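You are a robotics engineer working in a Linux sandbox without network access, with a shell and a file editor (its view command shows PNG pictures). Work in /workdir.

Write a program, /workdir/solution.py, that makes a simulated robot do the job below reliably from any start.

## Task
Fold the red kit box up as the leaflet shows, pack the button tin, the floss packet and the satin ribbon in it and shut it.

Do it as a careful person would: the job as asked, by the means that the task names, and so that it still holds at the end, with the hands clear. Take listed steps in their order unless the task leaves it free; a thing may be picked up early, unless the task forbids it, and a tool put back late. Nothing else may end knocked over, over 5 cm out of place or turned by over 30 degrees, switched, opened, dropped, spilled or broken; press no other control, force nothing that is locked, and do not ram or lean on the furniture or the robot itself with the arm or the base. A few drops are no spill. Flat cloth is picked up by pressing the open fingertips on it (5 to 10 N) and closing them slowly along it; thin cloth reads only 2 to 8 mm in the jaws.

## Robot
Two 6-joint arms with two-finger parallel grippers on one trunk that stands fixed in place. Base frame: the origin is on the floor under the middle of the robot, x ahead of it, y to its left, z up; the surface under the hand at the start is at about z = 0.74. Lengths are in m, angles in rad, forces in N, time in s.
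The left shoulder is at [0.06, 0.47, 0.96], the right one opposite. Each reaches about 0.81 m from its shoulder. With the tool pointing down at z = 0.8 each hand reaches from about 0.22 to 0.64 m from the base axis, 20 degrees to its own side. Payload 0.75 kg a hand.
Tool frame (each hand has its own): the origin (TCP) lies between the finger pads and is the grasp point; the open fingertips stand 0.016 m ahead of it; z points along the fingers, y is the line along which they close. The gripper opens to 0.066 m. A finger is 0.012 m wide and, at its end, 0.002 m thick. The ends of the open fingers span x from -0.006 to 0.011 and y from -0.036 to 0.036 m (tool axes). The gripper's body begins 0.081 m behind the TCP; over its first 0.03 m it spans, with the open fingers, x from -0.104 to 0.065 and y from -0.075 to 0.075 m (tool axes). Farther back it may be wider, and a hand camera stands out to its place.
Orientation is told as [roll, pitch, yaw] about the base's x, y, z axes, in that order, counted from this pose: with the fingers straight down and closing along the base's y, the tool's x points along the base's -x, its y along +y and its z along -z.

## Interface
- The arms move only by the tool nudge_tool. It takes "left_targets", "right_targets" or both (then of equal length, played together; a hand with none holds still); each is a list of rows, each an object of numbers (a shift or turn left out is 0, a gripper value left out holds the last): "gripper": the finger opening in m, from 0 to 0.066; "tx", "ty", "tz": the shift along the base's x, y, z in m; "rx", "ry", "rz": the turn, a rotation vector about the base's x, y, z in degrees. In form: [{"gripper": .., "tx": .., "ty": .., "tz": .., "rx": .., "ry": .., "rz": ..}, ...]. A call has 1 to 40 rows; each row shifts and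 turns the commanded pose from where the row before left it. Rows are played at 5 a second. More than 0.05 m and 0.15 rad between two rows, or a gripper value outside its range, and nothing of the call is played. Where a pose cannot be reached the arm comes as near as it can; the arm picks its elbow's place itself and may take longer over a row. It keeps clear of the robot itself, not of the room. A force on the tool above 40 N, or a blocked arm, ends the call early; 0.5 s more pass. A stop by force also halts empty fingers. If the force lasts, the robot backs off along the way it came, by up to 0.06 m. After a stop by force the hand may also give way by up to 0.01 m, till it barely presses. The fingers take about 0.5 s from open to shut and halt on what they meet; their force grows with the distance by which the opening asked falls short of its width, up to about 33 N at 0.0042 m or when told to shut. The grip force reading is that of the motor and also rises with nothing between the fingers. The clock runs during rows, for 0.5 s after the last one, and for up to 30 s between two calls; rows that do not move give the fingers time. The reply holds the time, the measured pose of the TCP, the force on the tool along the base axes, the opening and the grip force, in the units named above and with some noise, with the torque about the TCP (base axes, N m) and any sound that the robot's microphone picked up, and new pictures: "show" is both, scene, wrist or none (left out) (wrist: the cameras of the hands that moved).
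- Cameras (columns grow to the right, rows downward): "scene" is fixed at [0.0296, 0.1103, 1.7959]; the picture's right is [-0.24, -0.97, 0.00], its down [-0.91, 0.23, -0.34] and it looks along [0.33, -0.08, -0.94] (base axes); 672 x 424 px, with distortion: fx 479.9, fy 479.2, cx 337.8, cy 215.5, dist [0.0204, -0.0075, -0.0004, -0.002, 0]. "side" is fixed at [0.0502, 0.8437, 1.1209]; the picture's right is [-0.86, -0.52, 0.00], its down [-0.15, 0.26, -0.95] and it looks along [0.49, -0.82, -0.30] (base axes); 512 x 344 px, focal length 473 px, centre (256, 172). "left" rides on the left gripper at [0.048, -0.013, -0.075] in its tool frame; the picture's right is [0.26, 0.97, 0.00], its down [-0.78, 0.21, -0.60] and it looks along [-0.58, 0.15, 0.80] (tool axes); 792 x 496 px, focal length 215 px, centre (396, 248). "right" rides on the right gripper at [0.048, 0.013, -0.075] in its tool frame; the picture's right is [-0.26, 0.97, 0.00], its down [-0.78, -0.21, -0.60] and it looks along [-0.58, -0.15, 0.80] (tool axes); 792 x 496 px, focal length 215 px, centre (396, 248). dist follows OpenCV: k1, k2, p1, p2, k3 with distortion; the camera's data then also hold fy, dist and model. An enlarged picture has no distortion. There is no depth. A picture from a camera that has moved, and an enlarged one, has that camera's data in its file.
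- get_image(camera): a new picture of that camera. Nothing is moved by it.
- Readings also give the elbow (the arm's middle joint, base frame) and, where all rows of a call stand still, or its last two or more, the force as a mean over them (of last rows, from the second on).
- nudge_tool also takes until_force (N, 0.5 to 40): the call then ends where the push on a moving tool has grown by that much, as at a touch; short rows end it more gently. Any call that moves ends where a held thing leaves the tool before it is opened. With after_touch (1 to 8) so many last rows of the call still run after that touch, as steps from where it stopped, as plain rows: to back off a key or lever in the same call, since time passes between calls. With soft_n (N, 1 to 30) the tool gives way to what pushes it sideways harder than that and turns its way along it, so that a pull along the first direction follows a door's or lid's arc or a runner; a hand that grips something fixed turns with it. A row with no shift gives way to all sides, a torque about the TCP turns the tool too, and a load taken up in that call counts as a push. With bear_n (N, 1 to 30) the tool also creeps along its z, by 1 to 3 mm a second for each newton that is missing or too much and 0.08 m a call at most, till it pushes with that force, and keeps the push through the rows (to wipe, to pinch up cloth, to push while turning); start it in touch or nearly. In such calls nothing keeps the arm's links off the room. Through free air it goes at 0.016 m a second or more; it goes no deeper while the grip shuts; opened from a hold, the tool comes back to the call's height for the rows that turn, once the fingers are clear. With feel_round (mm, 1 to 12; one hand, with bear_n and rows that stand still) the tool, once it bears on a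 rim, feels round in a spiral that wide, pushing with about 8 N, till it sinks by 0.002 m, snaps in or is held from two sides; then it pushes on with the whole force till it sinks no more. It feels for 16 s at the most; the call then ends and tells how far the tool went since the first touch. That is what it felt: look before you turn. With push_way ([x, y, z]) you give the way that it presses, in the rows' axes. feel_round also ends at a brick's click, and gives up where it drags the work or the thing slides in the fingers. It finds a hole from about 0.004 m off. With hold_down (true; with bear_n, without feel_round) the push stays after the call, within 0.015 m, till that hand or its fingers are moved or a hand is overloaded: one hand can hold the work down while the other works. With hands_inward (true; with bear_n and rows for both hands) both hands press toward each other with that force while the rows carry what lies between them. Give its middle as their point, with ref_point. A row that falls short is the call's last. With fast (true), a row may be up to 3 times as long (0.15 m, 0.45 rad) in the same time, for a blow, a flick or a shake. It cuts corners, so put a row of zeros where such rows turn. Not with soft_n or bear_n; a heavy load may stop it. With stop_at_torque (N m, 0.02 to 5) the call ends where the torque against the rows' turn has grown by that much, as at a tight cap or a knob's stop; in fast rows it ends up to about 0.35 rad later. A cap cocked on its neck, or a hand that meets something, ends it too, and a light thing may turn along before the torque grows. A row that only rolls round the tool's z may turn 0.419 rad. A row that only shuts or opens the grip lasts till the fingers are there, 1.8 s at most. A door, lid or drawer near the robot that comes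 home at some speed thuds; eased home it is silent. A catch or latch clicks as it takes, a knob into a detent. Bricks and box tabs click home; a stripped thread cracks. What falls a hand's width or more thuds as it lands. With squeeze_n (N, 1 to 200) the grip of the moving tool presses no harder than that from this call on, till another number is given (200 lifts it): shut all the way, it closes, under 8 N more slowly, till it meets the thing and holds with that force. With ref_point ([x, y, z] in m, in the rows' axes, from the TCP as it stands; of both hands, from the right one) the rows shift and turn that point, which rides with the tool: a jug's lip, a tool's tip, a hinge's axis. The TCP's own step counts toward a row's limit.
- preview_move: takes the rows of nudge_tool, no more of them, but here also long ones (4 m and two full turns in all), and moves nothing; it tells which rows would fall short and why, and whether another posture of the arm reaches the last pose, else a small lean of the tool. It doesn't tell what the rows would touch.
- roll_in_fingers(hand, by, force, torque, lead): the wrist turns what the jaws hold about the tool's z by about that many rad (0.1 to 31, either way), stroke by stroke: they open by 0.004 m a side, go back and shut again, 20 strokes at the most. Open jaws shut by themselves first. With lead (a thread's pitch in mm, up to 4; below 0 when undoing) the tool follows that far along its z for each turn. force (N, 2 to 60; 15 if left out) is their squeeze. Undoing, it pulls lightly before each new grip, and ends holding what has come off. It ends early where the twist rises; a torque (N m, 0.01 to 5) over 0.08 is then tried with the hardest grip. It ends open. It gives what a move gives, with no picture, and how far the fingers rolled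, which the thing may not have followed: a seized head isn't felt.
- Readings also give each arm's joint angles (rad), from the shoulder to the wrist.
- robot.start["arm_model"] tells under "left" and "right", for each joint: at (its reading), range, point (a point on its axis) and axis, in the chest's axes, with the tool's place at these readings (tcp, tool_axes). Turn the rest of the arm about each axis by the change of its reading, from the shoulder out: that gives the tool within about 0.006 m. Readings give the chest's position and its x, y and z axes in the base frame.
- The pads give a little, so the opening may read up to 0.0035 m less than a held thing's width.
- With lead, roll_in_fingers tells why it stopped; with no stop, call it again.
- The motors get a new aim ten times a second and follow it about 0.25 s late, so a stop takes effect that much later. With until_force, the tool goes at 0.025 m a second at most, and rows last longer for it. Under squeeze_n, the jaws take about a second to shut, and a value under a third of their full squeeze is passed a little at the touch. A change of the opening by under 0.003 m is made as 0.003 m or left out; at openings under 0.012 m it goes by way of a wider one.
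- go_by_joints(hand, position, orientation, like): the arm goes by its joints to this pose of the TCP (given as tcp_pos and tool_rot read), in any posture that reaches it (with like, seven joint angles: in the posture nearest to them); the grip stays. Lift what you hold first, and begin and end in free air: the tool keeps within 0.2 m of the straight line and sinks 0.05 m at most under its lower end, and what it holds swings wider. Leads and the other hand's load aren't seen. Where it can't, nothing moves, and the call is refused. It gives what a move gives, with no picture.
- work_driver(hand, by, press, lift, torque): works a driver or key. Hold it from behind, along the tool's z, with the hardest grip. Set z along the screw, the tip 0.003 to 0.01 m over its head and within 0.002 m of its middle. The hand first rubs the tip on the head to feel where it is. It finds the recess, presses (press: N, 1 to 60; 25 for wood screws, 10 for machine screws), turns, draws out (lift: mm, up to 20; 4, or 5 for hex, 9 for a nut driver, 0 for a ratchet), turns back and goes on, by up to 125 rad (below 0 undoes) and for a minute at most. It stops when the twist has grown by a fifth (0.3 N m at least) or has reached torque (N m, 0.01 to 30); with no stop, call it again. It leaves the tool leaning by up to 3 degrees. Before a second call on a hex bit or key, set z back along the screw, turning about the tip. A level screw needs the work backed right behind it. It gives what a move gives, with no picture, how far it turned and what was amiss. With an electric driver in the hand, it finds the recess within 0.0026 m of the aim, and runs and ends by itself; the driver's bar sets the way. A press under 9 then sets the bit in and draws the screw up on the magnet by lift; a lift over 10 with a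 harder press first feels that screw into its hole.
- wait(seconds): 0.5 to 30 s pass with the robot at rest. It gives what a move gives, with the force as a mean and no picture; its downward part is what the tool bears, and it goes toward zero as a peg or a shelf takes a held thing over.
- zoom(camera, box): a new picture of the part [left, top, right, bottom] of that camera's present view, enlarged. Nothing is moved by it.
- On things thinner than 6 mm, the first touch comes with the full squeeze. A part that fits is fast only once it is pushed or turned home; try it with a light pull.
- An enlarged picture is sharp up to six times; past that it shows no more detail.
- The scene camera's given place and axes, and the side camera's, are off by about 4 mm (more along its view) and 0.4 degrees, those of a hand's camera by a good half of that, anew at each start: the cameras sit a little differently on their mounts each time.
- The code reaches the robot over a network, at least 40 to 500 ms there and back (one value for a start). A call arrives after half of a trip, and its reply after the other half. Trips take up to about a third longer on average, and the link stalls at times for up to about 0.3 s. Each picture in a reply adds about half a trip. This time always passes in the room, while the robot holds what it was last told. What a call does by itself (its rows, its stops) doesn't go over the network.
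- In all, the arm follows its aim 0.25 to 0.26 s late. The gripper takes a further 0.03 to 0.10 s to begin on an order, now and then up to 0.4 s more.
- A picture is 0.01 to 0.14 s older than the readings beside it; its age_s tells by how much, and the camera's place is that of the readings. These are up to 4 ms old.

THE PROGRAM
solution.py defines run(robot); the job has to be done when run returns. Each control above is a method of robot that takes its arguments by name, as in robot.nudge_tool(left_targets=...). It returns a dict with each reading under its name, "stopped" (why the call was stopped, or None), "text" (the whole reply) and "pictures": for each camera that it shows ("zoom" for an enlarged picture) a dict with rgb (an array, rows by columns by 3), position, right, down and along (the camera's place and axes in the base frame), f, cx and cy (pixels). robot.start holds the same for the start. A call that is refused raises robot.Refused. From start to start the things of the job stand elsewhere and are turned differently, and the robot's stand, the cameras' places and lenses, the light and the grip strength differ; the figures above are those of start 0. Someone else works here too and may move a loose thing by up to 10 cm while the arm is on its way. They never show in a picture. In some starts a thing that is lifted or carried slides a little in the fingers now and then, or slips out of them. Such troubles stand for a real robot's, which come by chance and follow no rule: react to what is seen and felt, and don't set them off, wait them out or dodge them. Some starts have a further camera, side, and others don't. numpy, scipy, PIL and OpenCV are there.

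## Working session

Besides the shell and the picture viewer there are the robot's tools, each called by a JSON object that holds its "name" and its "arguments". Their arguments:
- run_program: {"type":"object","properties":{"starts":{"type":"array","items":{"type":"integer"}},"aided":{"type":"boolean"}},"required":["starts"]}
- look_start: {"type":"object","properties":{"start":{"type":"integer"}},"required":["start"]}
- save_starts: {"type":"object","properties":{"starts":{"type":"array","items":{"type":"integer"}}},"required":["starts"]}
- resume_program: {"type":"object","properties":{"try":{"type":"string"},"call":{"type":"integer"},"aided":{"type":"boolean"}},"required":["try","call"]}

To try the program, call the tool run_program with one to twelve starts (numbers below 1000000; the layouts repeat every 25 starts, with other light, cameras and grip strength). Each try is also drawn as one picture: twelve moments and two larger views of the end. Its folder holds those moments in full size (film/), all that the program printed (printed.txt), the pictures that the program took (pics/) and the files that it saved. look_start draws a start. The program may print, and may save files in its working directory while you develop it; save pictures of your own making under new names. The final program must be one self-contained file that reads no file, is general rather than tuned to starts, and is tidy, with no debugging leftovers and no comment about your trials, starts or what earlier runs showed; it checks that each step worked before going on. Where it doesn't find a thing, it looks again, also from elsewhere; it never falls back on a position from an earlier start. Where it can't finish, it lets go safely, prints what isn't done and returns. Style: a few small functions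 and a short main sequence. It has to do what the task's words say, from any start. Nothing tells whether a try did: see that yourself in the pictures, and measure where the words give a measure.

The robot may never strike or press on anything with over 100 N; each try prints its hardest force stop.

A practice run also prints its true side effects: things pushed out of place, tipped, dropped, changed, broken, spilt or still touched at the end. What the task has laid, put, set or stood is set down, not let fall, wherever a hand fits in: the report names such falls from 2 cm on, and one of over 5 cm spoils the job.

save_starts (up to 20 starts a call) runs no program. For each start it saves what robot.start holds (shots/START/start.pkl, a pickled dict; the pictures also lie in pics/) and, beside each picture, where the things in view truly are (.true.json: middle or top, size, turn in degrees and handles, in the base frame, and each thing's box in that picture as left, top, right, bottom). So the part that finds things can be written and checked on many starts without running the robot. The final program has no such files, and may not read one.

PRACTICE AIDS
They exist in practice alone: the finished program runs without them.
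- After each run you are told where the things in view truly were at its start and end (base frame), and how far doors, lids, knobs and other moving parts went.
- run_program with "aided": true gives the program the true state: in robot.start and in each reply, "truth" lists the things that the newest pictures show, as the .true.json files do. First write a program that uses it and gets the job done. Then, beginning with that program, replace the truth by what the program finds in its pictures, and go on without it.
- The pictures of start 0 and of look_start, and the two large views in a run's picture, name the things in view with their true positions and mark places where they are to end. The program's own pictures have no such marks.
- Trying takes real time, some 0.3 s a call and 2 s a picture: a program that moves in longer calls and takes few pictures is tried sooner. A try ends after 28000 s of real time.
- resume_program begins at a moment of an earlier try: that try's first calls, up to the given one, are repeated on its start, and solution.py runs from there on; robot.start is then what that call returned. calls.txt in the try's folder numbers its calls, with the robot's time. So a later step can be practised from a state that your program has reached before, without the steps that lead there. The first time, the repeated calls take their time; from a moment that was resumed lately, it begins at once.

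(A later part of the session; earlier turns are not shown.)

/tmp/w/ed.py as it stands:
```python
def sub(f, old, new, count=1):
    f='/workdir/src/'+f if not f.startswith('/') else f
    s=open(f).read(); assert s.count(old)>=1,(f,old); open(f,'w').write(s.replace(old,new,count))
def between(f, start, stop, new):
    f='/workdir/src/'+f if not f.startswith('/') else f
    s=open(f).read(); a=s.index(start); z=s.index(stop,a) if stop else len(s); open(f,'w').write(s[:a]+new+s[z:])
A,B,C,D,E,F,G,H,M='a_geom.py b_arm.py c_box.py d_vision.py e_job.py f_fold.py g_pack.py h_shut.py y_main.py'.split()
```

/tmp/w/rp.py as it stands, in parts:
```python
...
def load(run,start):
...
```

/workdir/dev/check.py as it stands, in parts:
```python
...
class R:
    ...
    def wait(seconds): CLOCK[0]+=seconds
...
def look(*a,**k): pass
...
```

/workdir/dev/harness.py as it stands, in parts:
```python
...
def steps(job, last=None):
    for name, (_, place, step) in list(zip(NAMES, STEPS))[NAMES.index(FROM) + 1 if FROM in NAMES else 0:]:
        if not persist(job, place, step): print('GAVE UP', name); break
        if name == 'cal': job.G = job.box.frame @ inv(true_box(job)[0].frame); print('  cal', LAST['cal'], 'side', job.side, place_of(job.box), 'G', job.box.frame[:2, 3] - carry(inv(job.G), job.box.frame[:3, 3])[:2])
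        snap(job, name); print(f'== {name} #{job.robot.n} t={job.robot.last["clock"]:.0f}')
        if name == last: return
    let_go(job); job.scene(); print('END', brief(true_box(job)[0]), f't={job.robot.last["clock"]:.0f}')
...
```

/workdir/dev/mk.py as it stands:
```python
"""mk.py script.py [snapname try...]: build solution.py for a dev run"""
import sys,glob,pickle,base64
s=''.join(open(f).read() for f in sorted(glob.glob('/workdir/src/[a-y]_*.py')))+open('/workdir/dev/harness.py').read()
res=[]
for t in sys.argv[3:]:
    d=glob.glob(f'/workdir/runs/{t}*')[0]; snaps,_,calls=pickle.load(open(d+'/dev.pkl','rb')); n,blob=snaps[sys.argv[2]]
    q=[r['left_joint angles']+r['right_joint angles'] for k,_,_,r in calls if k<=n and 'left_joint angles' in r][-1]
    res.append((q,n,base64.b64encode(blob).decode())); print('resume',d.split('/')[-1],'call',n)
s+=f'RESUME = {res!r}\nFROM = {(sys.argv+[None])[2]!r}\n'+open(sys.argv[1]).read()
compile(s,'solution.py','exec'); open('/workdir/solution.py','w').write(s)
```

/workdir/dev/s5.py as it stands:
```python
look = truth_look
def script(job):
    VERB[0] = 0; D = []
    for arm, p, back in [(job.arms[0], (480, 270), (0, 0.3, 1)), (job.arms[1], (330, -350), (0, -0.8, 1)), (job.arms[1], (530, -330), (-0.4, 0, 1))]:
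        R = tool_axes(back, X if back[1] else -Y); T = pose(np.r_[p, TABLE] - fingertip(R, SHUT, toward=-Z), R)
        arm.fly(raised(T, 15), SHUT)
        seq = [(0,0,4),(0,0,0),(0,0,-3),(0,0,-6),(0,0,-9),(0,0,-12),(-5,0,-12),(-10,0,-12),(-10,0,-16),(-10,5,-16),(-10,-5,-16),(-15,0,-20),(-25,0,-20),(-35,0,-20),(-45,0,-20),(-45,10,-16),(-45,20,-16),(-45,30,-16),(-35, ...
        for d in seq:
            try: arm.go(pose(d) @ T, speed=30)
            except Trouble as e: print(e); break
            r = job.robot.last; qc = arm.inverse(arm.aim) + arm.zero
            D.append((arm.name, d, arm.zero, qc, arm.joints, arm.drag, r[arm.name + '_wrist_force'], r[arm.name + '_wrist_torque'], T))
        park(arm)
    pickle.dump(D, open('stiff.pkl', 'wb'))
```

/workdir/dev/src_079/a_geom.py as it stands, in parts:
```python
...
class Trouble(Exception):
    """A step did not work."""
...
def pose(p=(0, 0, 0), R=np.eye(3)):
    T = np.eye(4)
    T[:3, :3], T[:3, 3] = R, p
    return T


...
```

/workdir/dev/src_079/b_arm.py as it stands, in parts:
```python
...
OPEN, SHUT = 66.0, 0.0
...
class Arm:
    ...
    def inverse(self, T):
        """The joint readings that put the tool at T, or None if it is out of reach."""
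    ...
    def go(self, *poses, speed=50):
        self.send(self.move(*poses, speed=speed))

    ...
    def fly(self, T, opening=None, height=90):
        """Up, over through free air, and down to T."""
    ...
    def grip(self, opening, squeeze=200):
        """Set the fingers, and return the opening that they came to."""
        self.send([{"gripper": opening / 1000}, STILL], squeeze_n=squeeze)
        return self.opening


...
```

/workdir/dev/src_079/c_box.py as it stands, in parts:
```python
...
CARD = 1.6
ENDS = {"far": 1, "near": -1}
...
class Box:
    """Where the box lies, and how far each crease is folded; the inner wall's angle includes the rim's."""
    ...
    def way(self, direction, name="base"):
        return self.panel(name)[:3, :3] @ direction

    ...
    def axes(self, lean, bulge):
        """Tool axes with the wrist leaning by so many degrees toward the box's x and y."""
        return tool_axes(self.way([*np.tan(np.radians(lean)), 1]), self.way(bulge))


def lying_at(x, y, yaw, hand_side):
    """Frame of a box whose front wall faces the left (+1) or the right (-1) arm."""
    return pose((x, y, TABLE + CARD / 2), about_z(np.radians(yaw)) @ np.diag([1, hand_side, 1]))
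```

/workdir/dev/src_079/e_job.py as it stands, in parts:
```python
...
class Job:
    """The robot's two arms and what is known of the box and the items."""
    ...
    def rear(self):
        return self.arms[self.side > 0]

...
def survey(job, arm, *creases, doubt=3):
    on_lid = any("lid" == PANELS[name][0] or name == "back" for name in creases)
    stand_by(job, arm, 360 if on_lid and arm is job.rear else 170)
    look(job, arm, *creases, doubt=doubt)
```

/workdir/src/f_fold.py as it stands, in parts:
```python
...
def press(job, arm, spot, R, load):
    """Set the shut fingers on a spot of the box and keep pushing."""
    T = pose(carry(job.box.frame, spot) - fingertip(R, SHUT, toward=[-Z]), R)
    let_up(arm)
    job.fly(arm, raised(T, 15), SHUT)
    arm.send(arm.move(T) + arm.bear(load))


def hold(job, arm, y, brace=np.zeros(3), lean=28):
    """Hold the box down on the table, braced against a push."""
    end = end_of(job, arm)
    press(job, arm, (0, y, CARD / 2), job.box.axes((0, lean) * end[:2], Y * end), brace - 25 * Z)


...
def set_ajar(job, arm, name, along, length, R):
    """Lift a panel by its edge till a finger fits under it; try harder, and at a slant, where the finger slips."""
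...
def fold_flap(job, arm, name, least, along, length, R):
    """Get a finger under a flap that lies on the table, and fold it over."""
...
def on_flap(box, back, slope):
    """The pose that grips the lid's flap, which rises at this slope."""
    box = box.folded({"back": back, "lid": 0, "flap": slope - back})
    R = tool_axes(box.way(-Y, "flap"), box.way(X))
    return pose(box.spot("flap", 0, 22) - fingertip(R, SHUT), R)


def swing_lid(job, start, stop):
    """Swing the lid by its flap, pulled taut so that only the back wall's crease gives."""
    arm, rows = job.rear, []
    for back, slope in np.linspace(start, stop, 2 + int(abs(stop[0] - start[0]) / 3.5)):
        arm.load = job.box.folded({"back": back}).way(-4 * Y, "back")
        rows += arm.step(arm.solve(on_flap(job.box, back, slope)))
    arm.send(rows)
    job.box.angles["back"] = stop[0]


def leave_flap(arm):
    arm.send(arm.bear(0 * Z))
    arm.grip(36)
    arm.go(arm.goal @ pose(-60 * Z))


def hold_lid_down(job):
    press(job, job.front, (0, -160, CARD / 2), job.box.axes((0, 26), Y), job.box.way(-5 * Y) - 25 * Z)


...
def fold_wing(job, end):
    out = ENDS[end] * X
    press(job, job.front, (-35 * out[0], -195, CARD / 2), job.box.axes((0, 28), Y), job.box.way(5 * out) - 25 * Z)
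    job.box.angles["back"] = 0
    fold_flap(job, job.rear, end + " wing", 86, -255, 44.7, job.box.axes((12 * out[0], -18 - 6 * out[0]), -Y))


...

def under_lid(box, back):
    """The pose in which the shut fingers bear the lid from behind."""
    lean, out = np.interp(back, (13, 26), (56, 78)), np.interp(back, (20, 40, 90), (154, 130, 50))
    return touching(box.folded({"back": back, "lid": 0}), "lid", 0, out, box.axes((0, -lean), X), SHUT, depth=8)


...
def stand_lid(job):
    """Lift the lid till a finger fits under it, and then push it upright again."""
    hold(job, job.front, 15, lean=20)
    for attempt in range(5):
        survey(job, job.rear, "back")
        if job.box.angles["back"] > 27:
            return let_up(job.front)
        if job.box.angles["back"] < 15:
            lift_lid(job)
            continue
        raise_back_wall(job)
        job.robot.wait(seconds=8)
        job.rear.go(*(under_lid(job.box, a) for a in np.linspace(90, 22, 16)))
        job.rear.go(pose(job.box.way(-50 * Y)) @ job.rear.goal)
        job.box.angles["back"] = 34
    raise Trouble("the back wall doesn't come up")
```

```bash
cd /workdir; echo "def script(job): steps(job,'back')" > dev/order.py; python3 dev/mk.py dev/order.py; cat dev/b.py
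```

```text
"""b.py NNN [full]: brief log of a run, one line per step"""
import sys,glob,re
for d in sorted(glob.glob(f'/workdir/runs/{sys.argv[1]}*')):
    print('#####',d.split('/')[-1]); cur=[]; last=None; out=[]
    for l in open(d+'/printed.txt'):
        l=re.sub(r'\(the readings are.*','',l.strip())
        if not l or 'was stopped' in l or 'were stopped' in l: continue
        if l.startswith('=='):
            out.append(l[3:].split(' t=')[0].replace(' #','#')+': '+' '.join(cur)); cur=[]; last=None; continue
        m=re.match(r'#\d+ [FL] \([-\d,.]+\)\s*(a=\S+)?$',l)
        if m: continue
        m=re.match(r'#\d+ [FL] (\w+) (-?\d+/-?\d+)\s*(a=0\.[56]\d|a=0.70)?$',l)
        if m and len(sys.argv)<3:
            if m[2] not in ('0/0','-0/0') or last==m[1]: cur.append(m[2])
            last=m[1]; continue
        m=re.match(r'#\d+ (tin|packet|ribbon) \[[^]]*\]\s+\w+$',l)
        if m and len(sys.argv)<3: cur.append('.'); continue
        m=re.match(r'#\d+ (tin|packet|ribbon) \[[^]]*\]\s+(err \[([^]]*)\])?\s*(true.*tilt [0-5] )?\s*\w+$',l)
        if m and len(sys.argv)<3 and (not m[3] or max(abs(float(x)) for x in m[3].split())<7.5): cur.append('.'); continue
        m=re.match(r'#(\d+) (tin|packet|ribbon) None.*tilt (\d+) (\w+)$',l)
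        if m and len(sys.argv)<3:
            if sum('none' in c for c in cur)<4: cur.append(f'#{m[1]}:{m[2]}-none-{m[4]}'+(f'-tilt{m[3]}' if int(m[3])>5 else ''))
            continue
        if 'click, click' in l: cur.append('clicks'); continue
        if l.startswith('cal ('): cur.append(re.sub(r'np.float64|G .*','',l[4:])); continue
        m=re.match(r'#\d+ [FL] (\w+) (-?\d+/-?\d+) \(.*ERR \[([^]]*)\]',l)
        if re.match(r"#\d+ F back \d+/\d+ lid", l): cur.append(re.sub(r"#\d+ F | flap.*", "", l)); continue
        if m and len(sys.argv)<3: cur.append(m[2]+f'(e{max(abs(float(x)) for x in m[3].split()):.0f})'); continue
        cur.append('{'+re.sub(r'\s+',' ',l)[:130]+'}')
    print(' | '.join(out+[' '.join(cur)])[:1500])
```

{"name": "run_program", "arguments": {"starts": [0,9,91,24], "aided": true}}

```text
start 0: the program ran to its end; ended at 1746 s after 647 calls; force stops 0; side effects: none; picture: runs/081_start0/film.png
truly, at the start (base frame, m): red kit box middle [0.405, 0.036, 0.741], turned 175.0 degrees; button tin middle [0.358, 0.318, 0.749], turned 24.0 degrees; red kit box inside top [0.405, 0.035, 0.742], turned 175.0 degrees; floss packet middle [0.544, 0.387, 0.749], turned -134.0 degrees; satin ribbon middle [0.414, -0.467, 0.749], turned -1.0 degrees; red kit box inner wall middle [0.42, 0.202, 0.741], turned to -0.0 degrees (shut 90.0, open 0.0); red kit box wall top middle [0.417, 0.174, 0.741], turned to -0.0 degrees (shut 90.0, open 0.0); red kit box front wall middle [0.415, 0.146, 0.741], turned to -0.0 degrees (shut 90.0, open 0.0); red kit box left front ear middle [0.521, 0.138, 0.741], turned to -0.0 degrees (shut 90.0, open 0.0); red kit box right back ear middle [0.289, -0.064, 0.741], turned to 0.0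 degrees (shut 90.0, open 0.0); red kit box back wall middle [0.396, -0.074, 0.741], turned to -0.0 degrees (shut 90.0, open 0.0); red kit box right lid wing middle [0.288, -0.176, 0.741], turned to 0.0 degrees (shut 90.0, open 0.0); red kit box lid middle [0.386, -0.181, 0.741], turned to 0.0 degrees (shut 90.0, open 0.0); red kit box right front ear middle [0.309, 0.156, 0.741], turned to -0.0 degrees (shut 90.0, open 0.0); red kit box right side middle [0.299, 0.045, 0.741], turned to -0.0 degrees (shut 90.0, open 0.0); red kit box left lid wing middle [0.484, -0.193, 0.741], turned to 0.0 degrees (shut 90.0, open 0.0)
truly, at the end (base frame, m): red kit box middle [0.396, 0.0, 0.741], turned -178.0 degrees; button tin middle [0.358, 0.318, 0.749], turned 24.0 degrees; red kit box inside top [0.396, -0.001, 0.742], turned -178.0 degrees; floss packet middle [0.544, 0.387, 0.749], turned -134.0 degrees; satin ribbon middle [0.414, -0.467, 0.749], turned -1.0 degrees; red kit box lid flap middle [0.405, -0.308, 0.764], turned to 62.9 degrees (shut 90.0, open 0.0); red kit box right lid wing middle [0.327, -0.223, 0.764], turned to 95.3 degrees (shut 90.0, open 0.0); red kit box lid middle [0.402, -0.217, 0.744], turned to -1.6 degrees (shut 90.0, open 0.0); red kit box left lid wing middle [0.48, -0.219, 0.764], turned to 89.1 degrees (shut 90.0, open 0.0); red kit box wall top middle [0.394, 0.083, 0.793], turned to 92.4 degrees (shut 90.0, open 0.0); red kit box right front ear middle [0.342, 0.081, 0.767], turned to 89.6 degrees (shut 90.0, open 0.0)
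truly, parts that move: red kit box inner wall turns from 90 (shut) to 0 (open) degrees: -0 at the start, -0.1 to 100.5 on the way, 86.8 at the end; red kit box wall top turns from 90 (shut) to 0 (open) degrees: -0 at the start, -0 to 94.1 on the way, 92.4 at the end; red kit box front wall turns from 90 (shut) to 0 (open) degrees: -0 at the start, -0 to 90.6 on the way, 89.5 at the end; red kit box left front ear turns from 90 (shut) to 0 (open) degrees: -0 at the start, -7.1 to 132.2 on the way, 89.6 at the end; red kit box right back ear turns from 90 (shut) to 0 (open) degrees: 0 at the start, -27.7 to 165.2 on the way, 97.6 at the end; red kit box back wall turns from 90 (shut) to 0 (open) degrees: -0 at the start, -0.5 to 83.2 on the way, 2.2 at the end; red kit box right lid wing turns from 90 (shut) to 0 (open) degrees: 0 at the start, 0 to 160.5 on the way, 95.3 at the end; red kit box lid turns from 90 (shut) to 0 (open) degrees: 0 at the start, -1.9 to 5.1 on the way, -1.6 at the end

start 9: the program ran to its end; ended at 1838 s after 665 calls; force stops 0; side effects: none; picture: runs/081_start9/film.png
truly, at the start (base frame, m): red kit box middle [0.436, -0.056, 0.741], turned 11.0 degrees; button tin middle [0.652, 0.386, 0.749], turned 138.0 degrees; red kit box inside top [0.435, -0.055, 0.742], turned 11.0 degrees; floss packet middle [0.439, 0.378, 0.749], turned 170.0 degrees; satin ribbon middle [0.473, -0.321, 0.749], turned -15.0 degrees; red kit box left side middle [0.33, -0.075, 0.741], turned to 0.0 degrees (shut 90.0, open 0.0); red kit box left front ear middle [0.351, -0.185, 0.741], turned to -0.0 degrees (shut 90.0, open 0.0); red kit box lid middle [0.396, 0.158, 0.741], turned to 0.0 degrees (shut 90.0, open 0.0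); red kit box lid flap middle [0.377, 0.259, 0.741], turned to 0.0 degrees (shut 90.0, open 0.0); red kit box front wall middle [0.456, -0.165, 0.741], turned to -0.0 degrees (shut 90.0, open 0.0); red kit box left lid wing middle [0.298, 0.144, 0.741], turned to 0.0 degrees (shut 90.0, open 0.0); red kit box wall top middle [0.461, -0.193, 0.741], turned to -0.0 degrees (shut 90.0, open 0.0); red kit box left back ear middle [0.31, 0.033, 0.741], turned to 0.0 degrees (shut 90.0, open 0.0); red kit box right lid wing middle [0.491, 0.18, 0.741], turned to 0.0 degrees (shut 90.0, open 0.0); red kit box inner wall middle [0.466, -0.22, 0.741], turned to -0.0 degrees (shut 90.0, open 0.0); red kit box back wall middle [0.415, 0.053, 0.741], turned to -0.0 degrees (shut 90.0, open 0.0)
truly, at the end (base frame, m): red kit box middle [0.397, -0.002, 0.741], turned -3.0 degrees; button tin middle [0.652, 0.386, 0.749], turned 138.0 degrees; red kit box inside top [0.397, -0.001, 0.742], turned -3.0 degrees; floss packet middle [0.455, 0.431, 0.749], turned 180.0 degrees; satin ribbon middle [0.473, -0.321, 0.749], turned -15.0 degrees; red kit box lid flap middle [0.414, 0.306, 0.761], turned to 62.4 degrees (shut 90.0, open 0.0); red kit box left lid wing middle [0.333, 0.223, 0.763], turned to 93.4 degrees (shut 90.0, open 0.0); red kit box lid middle [0.409, 0.215, 0.742], turned to -1.7 degrees (shut 90.0, open 0.0); red kit box right lid wing middle [0.487, 0.214, 0.763], turned to 89.1 degrees (shut 90.0, open 0.0); red kit box wall top middle [0.392, -0.085, 0.793], turned to 90.5 degrees (shut 90.0, open 0.0); red kit box left front ear middle [0.34, -0.082, 0.767], turned to 89.6 degrees (shut 90.0, open 0.0); red kit box left back ear middle [0.348, 0.08, 0.767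], turned to 95.6 degrees (shut 90.0, open 0.0)
truly, parts that move: red kit box left side turns from 90 (shut) to 0 (open) degrees: 0 at the start, 0 to 149.3 on the way, 89.2 at the end; red kit box left front ear turns from 90 (shut) to 0 (open) degrees: -0 at the start, -27.7 to 133.8 on the way, 89.6 at the end; red kit box lid turns from 90 (shut) to 0 (open) degrees: 0 at the start, -1.8 to 5.3 on the way, -1.7 at the end; red kit box lid flap turns from 90 (shut) to 0 (open) degrees: 0 at the start, -12.6 to 107.2 on the way, 62.4 at the end; red kit box front wall turns from 90 (shut) to 0 (open) degrees: -0 at the start, -0 to 90.5 on the way, 89.5 at the end; red kit box left lid wing turns from 90 (shut) to 0 (open) degrees: 0 at the start, 0 to 157.4 on the way, 93.4 at the end; red kit box wall top turns from 90 (shut) to 0 (open) degrees: -0 at the start, -0.1 to 92.2 on the way, 90.5 at the end; red kit box left back ear turns from 90 (shut) to 0 (open) degrees: 0 at the start, -27.7 to 161.8 on the way, 95.6 at the end

start 91: the program ran to its end; ended at 1843 s after 716 calls; force stops 0; side effects: none; picture: runs/081_start91/film.png
truly, at the start (base frame, m): red kit box middle [0.371, 0.048, 0.741], turned 153.0 degrees; button tin middle [0.407, 0.315, 0.749], turned -29.0 degrees; red kit box inside top [0.37, 0.047, 0.742], turned 153.0 degrees; floss packet middle [0.259, 0.29, 0.749], turned -83.0 degrees; satin ribbon middle [0.542, -0.339, 0.749], turned -10.0 degrees; red kit box back wall middle [0.321, -0.051, 0.741], turned to -0.0 degrees (shut 90.0, open 0.0); red kit box right back ear middle [0.226, -0.002, 0.741], turned to 0.0 degrees (shut 90.0, open 0.0); red kit box lid middle [0.273, -0.146, 0.741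], turned to 0.0 degrees (shut 90.0, open 0.0); red kit box right lid wing middle [0.184, -0.106, 0.741], turned to 0.0 degrees (shut 90.0, open 0.0); red kit box left back ear middle [0.417, -0.098, 0.741], turned to 0.0 degrees (shut 90.0, open 0.0); red kit box right side middle [0.275, 0.096, 0.741], turned to -0.0 degrees (shut 90.0, open 0.0); red kit box left lid wing middle [0.359, -0.194, 0.741], turned to 0.0 degrees (shut 90.0, open 0.0); red kit box inner wall middle [0.445, 0.198, 0.741], turned to -0.0 degrees (shut 90.0, open 0.0); red kit box left side middle [0.466, 0.0, 0.741], turned to -0.0 degrees (shut 90.0, open 0.0); red kit box lid flap middle [0.227, -0.238, 0.741], turned to 0.0 degrees (shut 90.0, open 0.0); red kit box wall top middle [0.433, 0.173, 0.741], turned to -0.0 degrees (shut 90.0, open 0.0)
truly, at the end (base frame, m): red kit box middle [0.391, -0.001, 0.741], turned -178.0 degrees; button tin middle [0.407, 0.315, 0.749], turned -29.0 degrees; red kit box inside top [0.391, -0.002, 0.742], turned -178.0 degrees; floss packet middle [0.452, 0.41, 0.749], turned 1.0 degrees; satin ribbon middle [0.452, -0.432, 0.749], turned -70.0 degrees; red kit box lid flap middle [0.403, -0.309, 0.762], turned to 62.8 degrees (shut 90.0, open 0.0); red kit box right lid wing middle [0.323, -0.225, 0.763], turned to 92.5 degrees (shut 90.0, open 0.0); red kit box lid middle [0.399, -0.218, 0.742], turned to -1.7 degrees (shut 90.0, open 0.0); red kit box left lid wing middle [0.478, -0.219, 0.763], turned to 88.2 degrees (shut 90.0, open 0.0); red kit box back wall middle [0.395, -0.111, 0.742], turned to 1.6 degrees (shut 90.0, open 0.0); red kit box right back ear middle [0.34, -0.081, 0.767], turned to 97.1 degrees (shut 90.0, open 0.0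); red kit box wall top middle [0.387, 0.082, 0.793], turned to 91.4 degrees (shut 90.0, open 0.0)
truly, parts that move: red kit box back wall turns from 90 (shut) to 0 (open) degrees: -0 at the start, -0.6 to 83.6 on the way, 1.6 at the end; red kit box right back ear turns from 90 (shut) to 0 (open) degrees: 0 at the start, -26.4 to 164.2 on the way, 97.1 at the end; red kit box lid turns from 90 (shut) to 0 (open) degrees: 0 at the start, -1.8 to 4.8 on the way, -1.7 at the end; red kit box right lid wing turns from 90 (shut) to 0 (open) degrees: 0 at the start, 0 to 156.2 on the way, 92.5 at the end; red kit box left back ear turns from 90 (shut) to 0 (open) degrees: 0 at the start, -10.9 to 166.9 on the way, 98.7 at the end; red kit box right side turns from 90 (shut) to 0 (open) degrees: -0 at the start, -0 to 148.5 on the way, 89.3 at the end; red kit box left lid wing turns from 90 (shut) to 0 (open) degrees: 0 at the start, 0 to 149.3 on the way, 88.2 at the end; red kit box inner wall turns from 90 (shut) to 0 (open) degrees: -0 at the start, -0.1 to 124.5 on the way, 87.9 at the end

start 24: the program ran to its end; ended at 1770 s after 673 calls; force stops 0; side effects: none; picture: runs/081_start24/film.png
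truly, at the start (base frame, m): red kit box middle [0.364, 0.127, 0.741], turned -151.0 degrees; button tin middle [0.338, 0.31, 0.751], turned 2.0 degrees; red kit box inside top [0.365, 0.126, 0.742], turned -151.0 degrees; floss packet middle [0.292, 0.423, 0.749], turned -30.0 degrees; satin ribbon middle [0.396, -0.279, 0.749], turned -40.0 degrees; red kit box right back ear middle [0.325, -0.021, 0.741], turned to 0.0 degrees (shut 90.0, open 0.0); red kit box right side middle [0.271, 0.074, 0.741], turned to -0.0 degrees (shut 90.0, open 0.0); red kit box back wall middle [0.419, 0.03, 0.741], turned to 0.0 degrees (shut 90.0, open 0.0); red kit box right lid wing middle [0.388, -0.114, 0.741], turned to 0.0 degrees (shut 90.0, open 0.0); red kit box inner wall middle [0.282, 0.272, 0.741], turned to -0.0 degrees (shut 90.0, open 0.0); red kit box wall top middle [0.296, 0.248, 0.741], turned to -0.0 degrees (shut 90.0, open 0.0); red kit box left front ear middle [0.403, 0.276, 0.741], turned to -0.0 degrees (shut 90.0, open 0.0); red kit box front wall middle [0.31, 0.223, 0.741], turned to -0.0 degrees (shut 90.0, open 0.0); red kit box right front ear middle [0.217, 0.172, 0.741], turned to -0.0 degrees (shut 90.0, open 0.0); red kit box lid middle [0.471, -0.063, 0.741], turned to 0.0 degrees (shut 90.0, open 0.0); red kit box left back ear middle [0.511, 0.083, 0.741], turned to 0.0 degrees (shut 90.0, open 0.0)
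truly, at the end (base frame, m): red kit box middle [0.385, -0.001, 0.741], turned -180.0 degrees; button tin middle [0.452, 0.4, 0.749], turned 0.0 degrees; red kit box inside top [0.385, -0.002, 0.742], turned -180.0 degrees; floss packet middle [0.292, 0.423, 0.749], turned -30.0 degrees; satin ribbon middle [0.446, -0.434, 0.749], turned -41.0 degrees; red kit box lid flap middle [0.385, -0.309, 0.761], turned to 62.7 degrees (shut 90.0, open 0.0); red kit box right lid wing middle [0.309, -0.222, 0.763], turned to 92.7 degrees (shut 90.0, open 0.0); red kit box lid middle [0.385, -0.218, 0.742], turned to -1.7 degrees (shut 90.0, open 0.0); red kit box left lid wing middle [0.463, -0.222, 0.763], turned to 88.5 degrees (shut 90.0, open 0.0); corner post middle [0.32, -0.85, 0.793], turned -90.0 degrees; red kit box wall top middle [0.385, 0.082, 0.793], turned to 90.0 degrees (shut 90.0, open 0.0); red kit box right front ear middle [0.332, 0.082, 0.767], turned to 89.6 degrees (shut 90.0, open 0.0); red kit box back wall middle [0.385, -0.111, 0.742], turned to 1.5 degrees (shut 90.0, open 0.0)
truly, parts that move: red kit box right back ear turns from 90 (shut) to 0 (open) degrees: 0 at the start, -27.6 to 165 on the way, 97.5 at the end; red kit box right side turns from 90 (shut) to 0 (open) degrees: -0 at the start, -0 to 148.9 on the way, 89.2 at the end; red kit box back wall turns from 90 (shut) to 0 (open) degrees: 0 at the start, -0.3 to 83.9 on the way, 1.5 at the end; red kit box right lid wing turns from 90 (shut) to 0 (open) degrees: 0 at the start, 0 to 156.4 on the way, 92.7 at the end; red kit box inner wall turns from 90 (shut) to 0 (open) degrees: -0 at the start, -0 to 124.4 on the way, 89.2 at the end; red kit box wall top turns from 90 (shut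) to 0 (open) degrees: -0 at the start, -0.2 to 91.8 on the way, 90 at the end; red kit box left front ear turns from 90 (shut) to 0 (open) degrees: -0 at the start, -7.4 to 130.9 on the way, 89.6 at the end; red kit box front wall turns from 90 (shut) to 0 (open) degrees: -0 at the start, -0 to 90.5 on the way, 89.5 at the end
```

```bash
cd /workdir; python3 dev/b.py 081 | sed 's/.*| ears#/ears#/' | cut -c1-900; grep -v '^$' runs/081_start0/printed.txt | sed -n '/== near_ear/,/== back7/p;/== flap/,$p' | head -24 | cut -c1-170
```

```text
##### 081_start0
ears#96: -2/-1 74/75 -14/-13 75/74 | front#129: 2/2 27/25 42/41 | lock#160: clicks 89/90 | fear#171: -0/-1 99/98 | near_ear#191: -14/-13 100/98 | back7#230: 2/0 22/20 87/83 1/2 | fwing#255: 9/10 90/90(e3) | nwing#285: 0/0(e2) 2/2 33/33 96/96 | flap#297: 20/21 63/63 | 1/3 1/2 2/3 2/3 {Trouble: the back wall doesn't come up} -0/0 2/3 2/3 2/3 2/3 {Trouble: the back wall doesn't come up} -0/0 2/3 2/3 2/3 2/3 {Trouble: the back wall doesn't come up} 0/0 2/3 2/3 2/3 2/3 {Trouble: the back wall doesn't come up} 0/0 2/3 2/3 2/3 1/2 {Trouble: the back wall doesn't come up} {GAVE UP back} {END (393,3,1.9) front=90 rim=92 inner=179 back=2 lid=-2 flap=63 fs=89 ffe=90 fbe=97 fw=89 ns=89 nfe=90 nbe=98 nw=95 t=1745}
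##### 081_start24
ears#140: -2/-1 74/74 -14/-12 76/75 | front#173: 11/11 43/49 | lock#204: clicks 89/90 | fear#215: -2/-1 98/98 | near_ear#235: -13/-12 99/98 | back7#269: 17/16 87/84 0/1 | fwing#294: 1/0 11/11 88/89 | nwing#319: 2/0 11/10 93/93 | flap#331: 22/24 63/63 | 0/2 0/2 0/2 0/2 {Trouble: the back wall doesn't come up} 0/2 1/2 0/2 0/2 0/2 {Trouble: the back wall doesn't come up} -0/0 2/3 1/2 1/2 0/2 {Trouble: the back wall doesn't come up} -0/0 2/3 1/2 1/2 0/2 {Trouble: the back wall doesn't come up} -0/0 1/2 1/2 0/2 0/2 {Trouble: the back wall doesn't come up} {GAVE UP back} {END (386,-0,0.5) front=90 rim=90 inner=179 lid=-2 flap=63 fs=89 ffe=90 fbe=97 fw=88 ns=89 nfe=90 nbe=98 nw=93 t=1770}
##### 081_start9
ears#114: -1/-1 75/75 -13/-13 74/74 | front#157: 1/1 2/2 18/16 44/46 | lock#188: clicks 89/90 | fear#199: -1/-1 100/99 | near_ear#219: -13/-13 97/96 | back7#253: 2/0 14/14 87/83 1/2 | fwing#278: 13/11 90/89 | nwing#303: 1/0(e3) 15/13 95/94 | flap#315: 21/23 63/62 | 0/0(e3) 1/2 1/2 1/2 1/2 {Trouble: the back wall doesn't come up} 0/0 1/2 1/2 1/2 1/2 {Trouble: the back wall doesn't come up} 0/0 1/2 0/2 1/2(e3) 1/2 {Trouble: the back wall doesn't come up} 0/0 1/2 1/2 1/2 1/2 {Trouble: the back wall doesn't come up} 0/0 1/2 1/2 1/2 1/2 {Trouble: the back wall doesn't come up} {GAVE UP back} {END (391,-1,-2.5) front=90 rim=90 inner=179 back=2 lid=-2 flap=62 fs=89 ffe=90 fbe=98 fw=89 ns=89 nfe=90 nbe=96 nw=93 t=1837}
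##### 081_start91
ears#168: -2/-1 73/74 -12/-12 75/74 | front#201: 1/2 23/22 43/42 | lock#232: clicks 88/90 | fear#243: -1/-1 99/100 | near_ear#263: -12/-12 97/98 | back7#312: -1/0 -1/-0 -0/0 -1/1 27/29 86/84 3/4 | fwing#337: 2/0 10/11 88/88 | nwing#362: {#346 F (431,167,0.1) ERR [ 2.5 -1.9] -0.1} 2/0(e4) 8/9(e3) 94/93(e3) | flap#374: 17/18 63/63 | 0/2 0/2 0/2 0/2 {Trouble: the back wall doesn't come up} 0/2 0/2 0/2 0/2 0/2 {Trouble: the back wall doesn't come up} -0/0 -0/2 0/2 0/2 0/2 {Trouble: the back wall doesn't come up} -0/0 1/2 0/2 1/2 0/2 {Trouble: the back wall doesn't come up} -0/0 0/2 0/2 0/2 0/2 {Trouble: the back wall doesn't come up} {GAVE UP back} {END (391,-2,2.1) front=90 rim=91 inner=179 back=2 lid=-2 flap=63 fs=89 ffe=90 fbe=99 fw=88 ns=89 nfe=90 nbe=97 nw=92 t=1843}
== near_ear #191 t=534
  #200 F (389,86,0.3)   
  #205 L flap 0/0    
  #210 L flap 2/0    
  #215 L flap 22/20    
  #223 L back 87/83    
  #230 L back 1/2    
== back7 #230 t=641
== flap #297 t=822
  #306 F (397,8,0.4)   
  #311 L back 0/0    
  #321 L back 1/3    
  #331 L back 1/2    
  #341 L back 2/3    
  #351 L back 2/3    
Trouble: the back wall doesn't come up
  #368 F (399,6,2.2)   
  #376 F (390,-4,0.0)   
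  #381 L back -0/0    
  #391 L back 2/3    
  #401 L back 2/3    
  #411 L back 2/3    
  #421 L back 2/3    
Trouble: the back wall doesn't come up
```

```bash
cd /workdir
cat > /tmp/w/e4.py <<'EOF'
exec(open('/tmp/w/ed.py').read())
between(F,'def hold_lid_down(','def under_lid(','''def hold_lid_down(job, x, y, brace):
    press(job, job.front, (x, y, CARD / 2), job.box.axes((0, 27), Y), job.box.way(brace) - 25 * Z)
    job.box.angles["back"] = 0


def fold_back_wall(job):
    """Lift the flap's edge to get hold of it, swing the back wall upright, and lay the lid down for its own folds."""
    arm, flat, upright = job.rear, (0, 48), (92, 78)
    hold_lid_down(job, 0, -160, -5 * Y)
    survey(job, arm, "flap")
    set_ajar(job, arm, "flap", 0, 44.8, job.box.axes((16, -5), X))
    job.fly(arm, pose(job.box.way(-28 * Y)) @ on_flap(job.box, *flat), 40)
    arm.go(on_flap(job.box, *flat))
    arm.grip(SHUT, 15)
    hold(job, job.front, 15, lean=20)
    swing_lid(job, flat, upright)
    look(job, arm, "back", doubt=1)
    reached = job.box.angles["back"]
    swing_lid(job, upright, flat)
    job.robot.wait(seconds=5)
    leave_flap(arm)
    survey(job, arm, "flap")
    if reached < 75:
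        raise Trouble("the back wall doesn't come up")


def fold_wing(job, end):
    out = ENDS[end] * X
    hold_lid_down(job, -35 * out[0], -195, 5 * out)
    fold_flap(job, job.rear, end + " wing", 86, -255, 44.7, job.box.axes((12 * out[0], -18 - 6 * out[0]), -Y))


def fold_lid_flap(job):
    hold_lid_down(job, 0, -160, -5 * Y)
    fold_flap(job, job.rear, "flap", 58, 0, 44.8, job.box.axes((16, -5), X))


def lift_lid(job):
    """Swing the lid far enough up that it stays ajar."""
    start, end = ((back, back + job.box.angles["flap"] + 4) for back in (job.box.angles["back"], 24))
    top = (84, 106)
    job.fly(job.rear, on_flap(job.box, *start), 40)
    job.rear.grip(SHUT, 15)
    swing_lid(job, start, top)
    job.robot.wait(seconds=3)
    swing_lid(job, top, end)
    leave_flap(job.rear)


''')
sub(F,'''    job.box.angles["back"] = stop[0]
''','''    job.box.angles.update(back=stop[0], flap=stop[1] - stop[0])
''')
sub(F,'back + job.box.angles["flap"] + 4) for','back + job.box.angles["flap"]) for')
sub(F,'''        job.box.angles["back"] = 34
    raise Trouble("the back wall doesn't come up")''','''        job.box.angles["back"] = 34
    raise Trouble("the lid doesn't stay up")''')
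EOF
python3 /tmp/w/e4.py
cat > dev/relock.py <<'EOF'
_pinch_hem = pinch_hem; FORCED = [0]
def pinch_hem(job):
    FORCED[0] += 1
    if FORCED[0] == 1 and job.side < 0: print('  forced retry'); return False
    return _pinch_hem(job)
def script(job): steps(job)
EOF
for a in "1 0 0" "-1 13 0" "1 0 13" "-1 -9 -10" "1 9 -10" "-1 9 10"; do set -- $a; (python3 dev/check.py $1 /tmp/w/s5.py $2 $3 > "/tmp/w/chk_$1_$2_$3.txt" 2>&1 &) ; done; while pgrep -f dev/check.py >/dev/null; do sleep 3; done; grep "FAIL\|Error" /tmp/w/chk_*.txt; sed -n '/== fold the back wall/,/== fold the far wing/p;/== stand the lid/,/== pack the button/p' /tmp/w/chk_-1_9_10.txt | grep "swing\|hold_lid" | cut -c1-150; grep -h "hold_lid\|fold_wing\|fold_flap" /tmp/w/chk_1_9_-10.txt | cut -c1-150
```

```text
fly<fly<press<hold_lid_down            F n14 q2<0.96 q4 0.7 q5 0.67..0.89 q6 2.3 | table 56 |
press<hold_lid_down<fold_back_wall     F n 7 q2<0.99 q4 0.4 q5 0.75..0.76 q6 2.2 | table 41 | fing near back ear 22
swing_lid<fold_back_wall               L n28 q2<0.82 q4 1.3 q5 0.71..1.62 q6 0.9 | table 35 | fing flap 11
swing_lid<fold_back_wall               L n28 q2<0.82 q4 1.3 q5 0.71..1.62 q6 0.9 | table 35 | fing flap 1
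swing_lid<lift_lid<stand_lid           L n26 q2<0.85 q4 0.9 q5 0.66..2.02 q6 0.8 |  | fing flap 1
swing_lid<lift_lid<stand_lid           L n19 q2<0.85 q4 0.2 q5 0.95..2.02 q6 0.8 |  | fing flap 1
go<push<crease<fold_flap               F n16 q2<0.83 q4 0.2 q5 0.39..0.62 q6 2.5 | table 52 hand 18 | fing near side 1
go<crease<fold_flap<fold_side          F n10 q2<0.83 q4 0.2 q5 0.52..0.62 q6 2.4 | hand 18 | fing near side 25
go<push<crease<fold_flap               F n16 q2<1.08 q4 0.5 q5 0.93..1.20 q6 2.0 | table 52 hand 18 leaf 49 | fing far side 1
go<crease<fold_flap<fold_side          F n10 q2<0.90 q4 0.5 q5 0.93..1.13 q6 2.0 | hand 18 | fing far side 25
fly<fly<press<hold_lid_down            F n14 q2<1.02 q4 0.7 q5 0.65..0.95 q6 2.4 | table 56 |
press<hold_lid_down<fold_back_wall     F n 7 q2<1.05 q4 0.4 q5 0.80..0.82 q6 2.3 | table 41 | fing near back ear 22
fly<fly<press<hold_lid_down            F n15 q2<0.92 q4 0.7 q5 0.70..0.84 q6 2.4 | table 56 | body near side 21
press<hold_lid_down<fold_wing          F n 7 q2<0.95 q4 0.4 q5 0.69..0.71 q6 2.3 | table 41 | body near back ear 10
go<push<crease<fold_flap               L n14 q2<0.93 q4 0.6 q5 0.89..1.09 q6 1.8 | table 46 hand 44 leaf 44 | fing far wing 1
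go<crease<fold_flap<fold_wing          L n 9 q2<0.78 q4 0.6 q5 0.89..1.04 q6 1.8 | hand 44 | fing far wing 21
fly<fly<press<hold_lid_down            F n15 q2<1.10 q4 0.7 q5 0.80..1.07 q6 2.2 | table 56 | body far side 21
press<hold_lid_down<fold_wing          F n 7 q2<1.12 q4 0.4 q5 0.93..0.95 q6 2.2 | table 41 | body far back ear 10 fing far wing 22
go<push<crease<fold_flap               L n14 q2<0.66 q4 0.1 q5 0.43..0.59 q6 2.6 | hand 34 | fing near wing 1
go<crease<fold_flap<fold_wing          L n 9 q2<0.66 q4 0.1 q5 0.54..0.59 q6 2.5 | hand 34 | fing near wing 22
let_up<press<hold_lid_down<fold_lid_fl F n 8 q2<1.12 q4 0.4 q5 0.93..0.96 q6 2.2 | table 41 | body far back ear 10 fing far wing 22
fly<fly<press<hold_lid_down            F n11 q2<1.09 q4 0.5 q5 0.76..1.06 q6 2.2 | table 56 | body far side 23
press<hold_lid_down<fold_lid_flap      F n 7 q2<0.92 q4 0.5 q5 0.74..0.75 q6 2.0 | table 41 | fing far back ear 22
go<push<crease<fold_flap               L n11 q2<0.95 q4 0.2 q5 1.24..1.39 q6 0.6 | hand 31 leaf 52 | fing flap 2
go<crease<fold_flap<fold_lid_flap      L n 7 q2<0.95 q4 0.2 q5 1.28..1.39 q6 0.6 | hand 31 leaf 55 | fing flap 4
```

```bash
cd /workdir; cat > /tmp/w/q.py <<'EOF'
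exec(open('/tmp/w/rp.py').read())
class R: start=pickle.load(open('/workdir/shots/0/start.pkl','rb'))
job=Job(R)
for top in ((84,106),(84,102),(82,102),(80,100),(80,102),(60,126)):
    print(top,[ (lambda q: None if q is None else (round(q[1],2),round(q[2],2),round(q[4],2)))(job.arms[1].inverse(on_flap(Box(lying_at(392+dx,dy,0,1)),*top))) for dx,dy in ((0,0),(9,11),(14,18))])
for top in ((92,78),(92,76)):
    print(top,[ (lambda q: None if q is None else (round(q[1],2),round(q[2],2),round(q[4],2)))(job.arms[1].inverse(on_flap(Box(lying_at(385+dx,85+dy,0,1)),*top))) for dx,dy in ((0,0),(9,11),(14,18))])
EOF
python3 /tmp/w/q.py | sed 's/np.float64//g'
```

```text
(84, 106) [((0.74), (0.7), (1.92)), ((0.86), (0.47), (2.03)), None]
(84, 102) [((0.66), (0.82), (1.82)), ((0.75), (0.66), (1.89)), ((0.83), (0.52), (1.96))]
(82, 102) [((0.63), (0.88), (1.79)), ((0.71), (0.73), (1.86)), ((0.77), (0.62), (1.91))]
(80, 100) [((0.57), (0.98), (1.72)), ((0.64), (0.85), (1.78)), ((0.69), (0.77), (1.81))]
(80, 102) [((0.6), (0.93), (1.77)), ((0.68), (0.8), (1.82)), ((0.73), (0.7), (1.87))]
(60, 126) [((0.69), (1.0), (1.94)), ((0.76), (0.87), (1.99)), ((0.81), (0.78), (2.03))]
(92, 78) [((0.71), (0.73), (1.54)), ((0.82), (0.52), (1.63)), None]
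(92, 76) [((0.67), (0.8), (1.47)), ((0.76), (0.64), (1.55)), ((0.84), (0.49), (1.61))]
```

```bash
cd /workdir; python3 - <<'EOF'
exec(open('/tmp/w/ed.py').read())
sub(F,'top = (84, 106)','top = (82, 102)'); sub(F,'(92, 78)','(92, 76)'); sub(F,'job.box.axes((0, 27), Y)','job.box.axes((0, 28), Y)')
EOF
python3 dev/mk.py dev/relock.py
```

```text
(no output)
```

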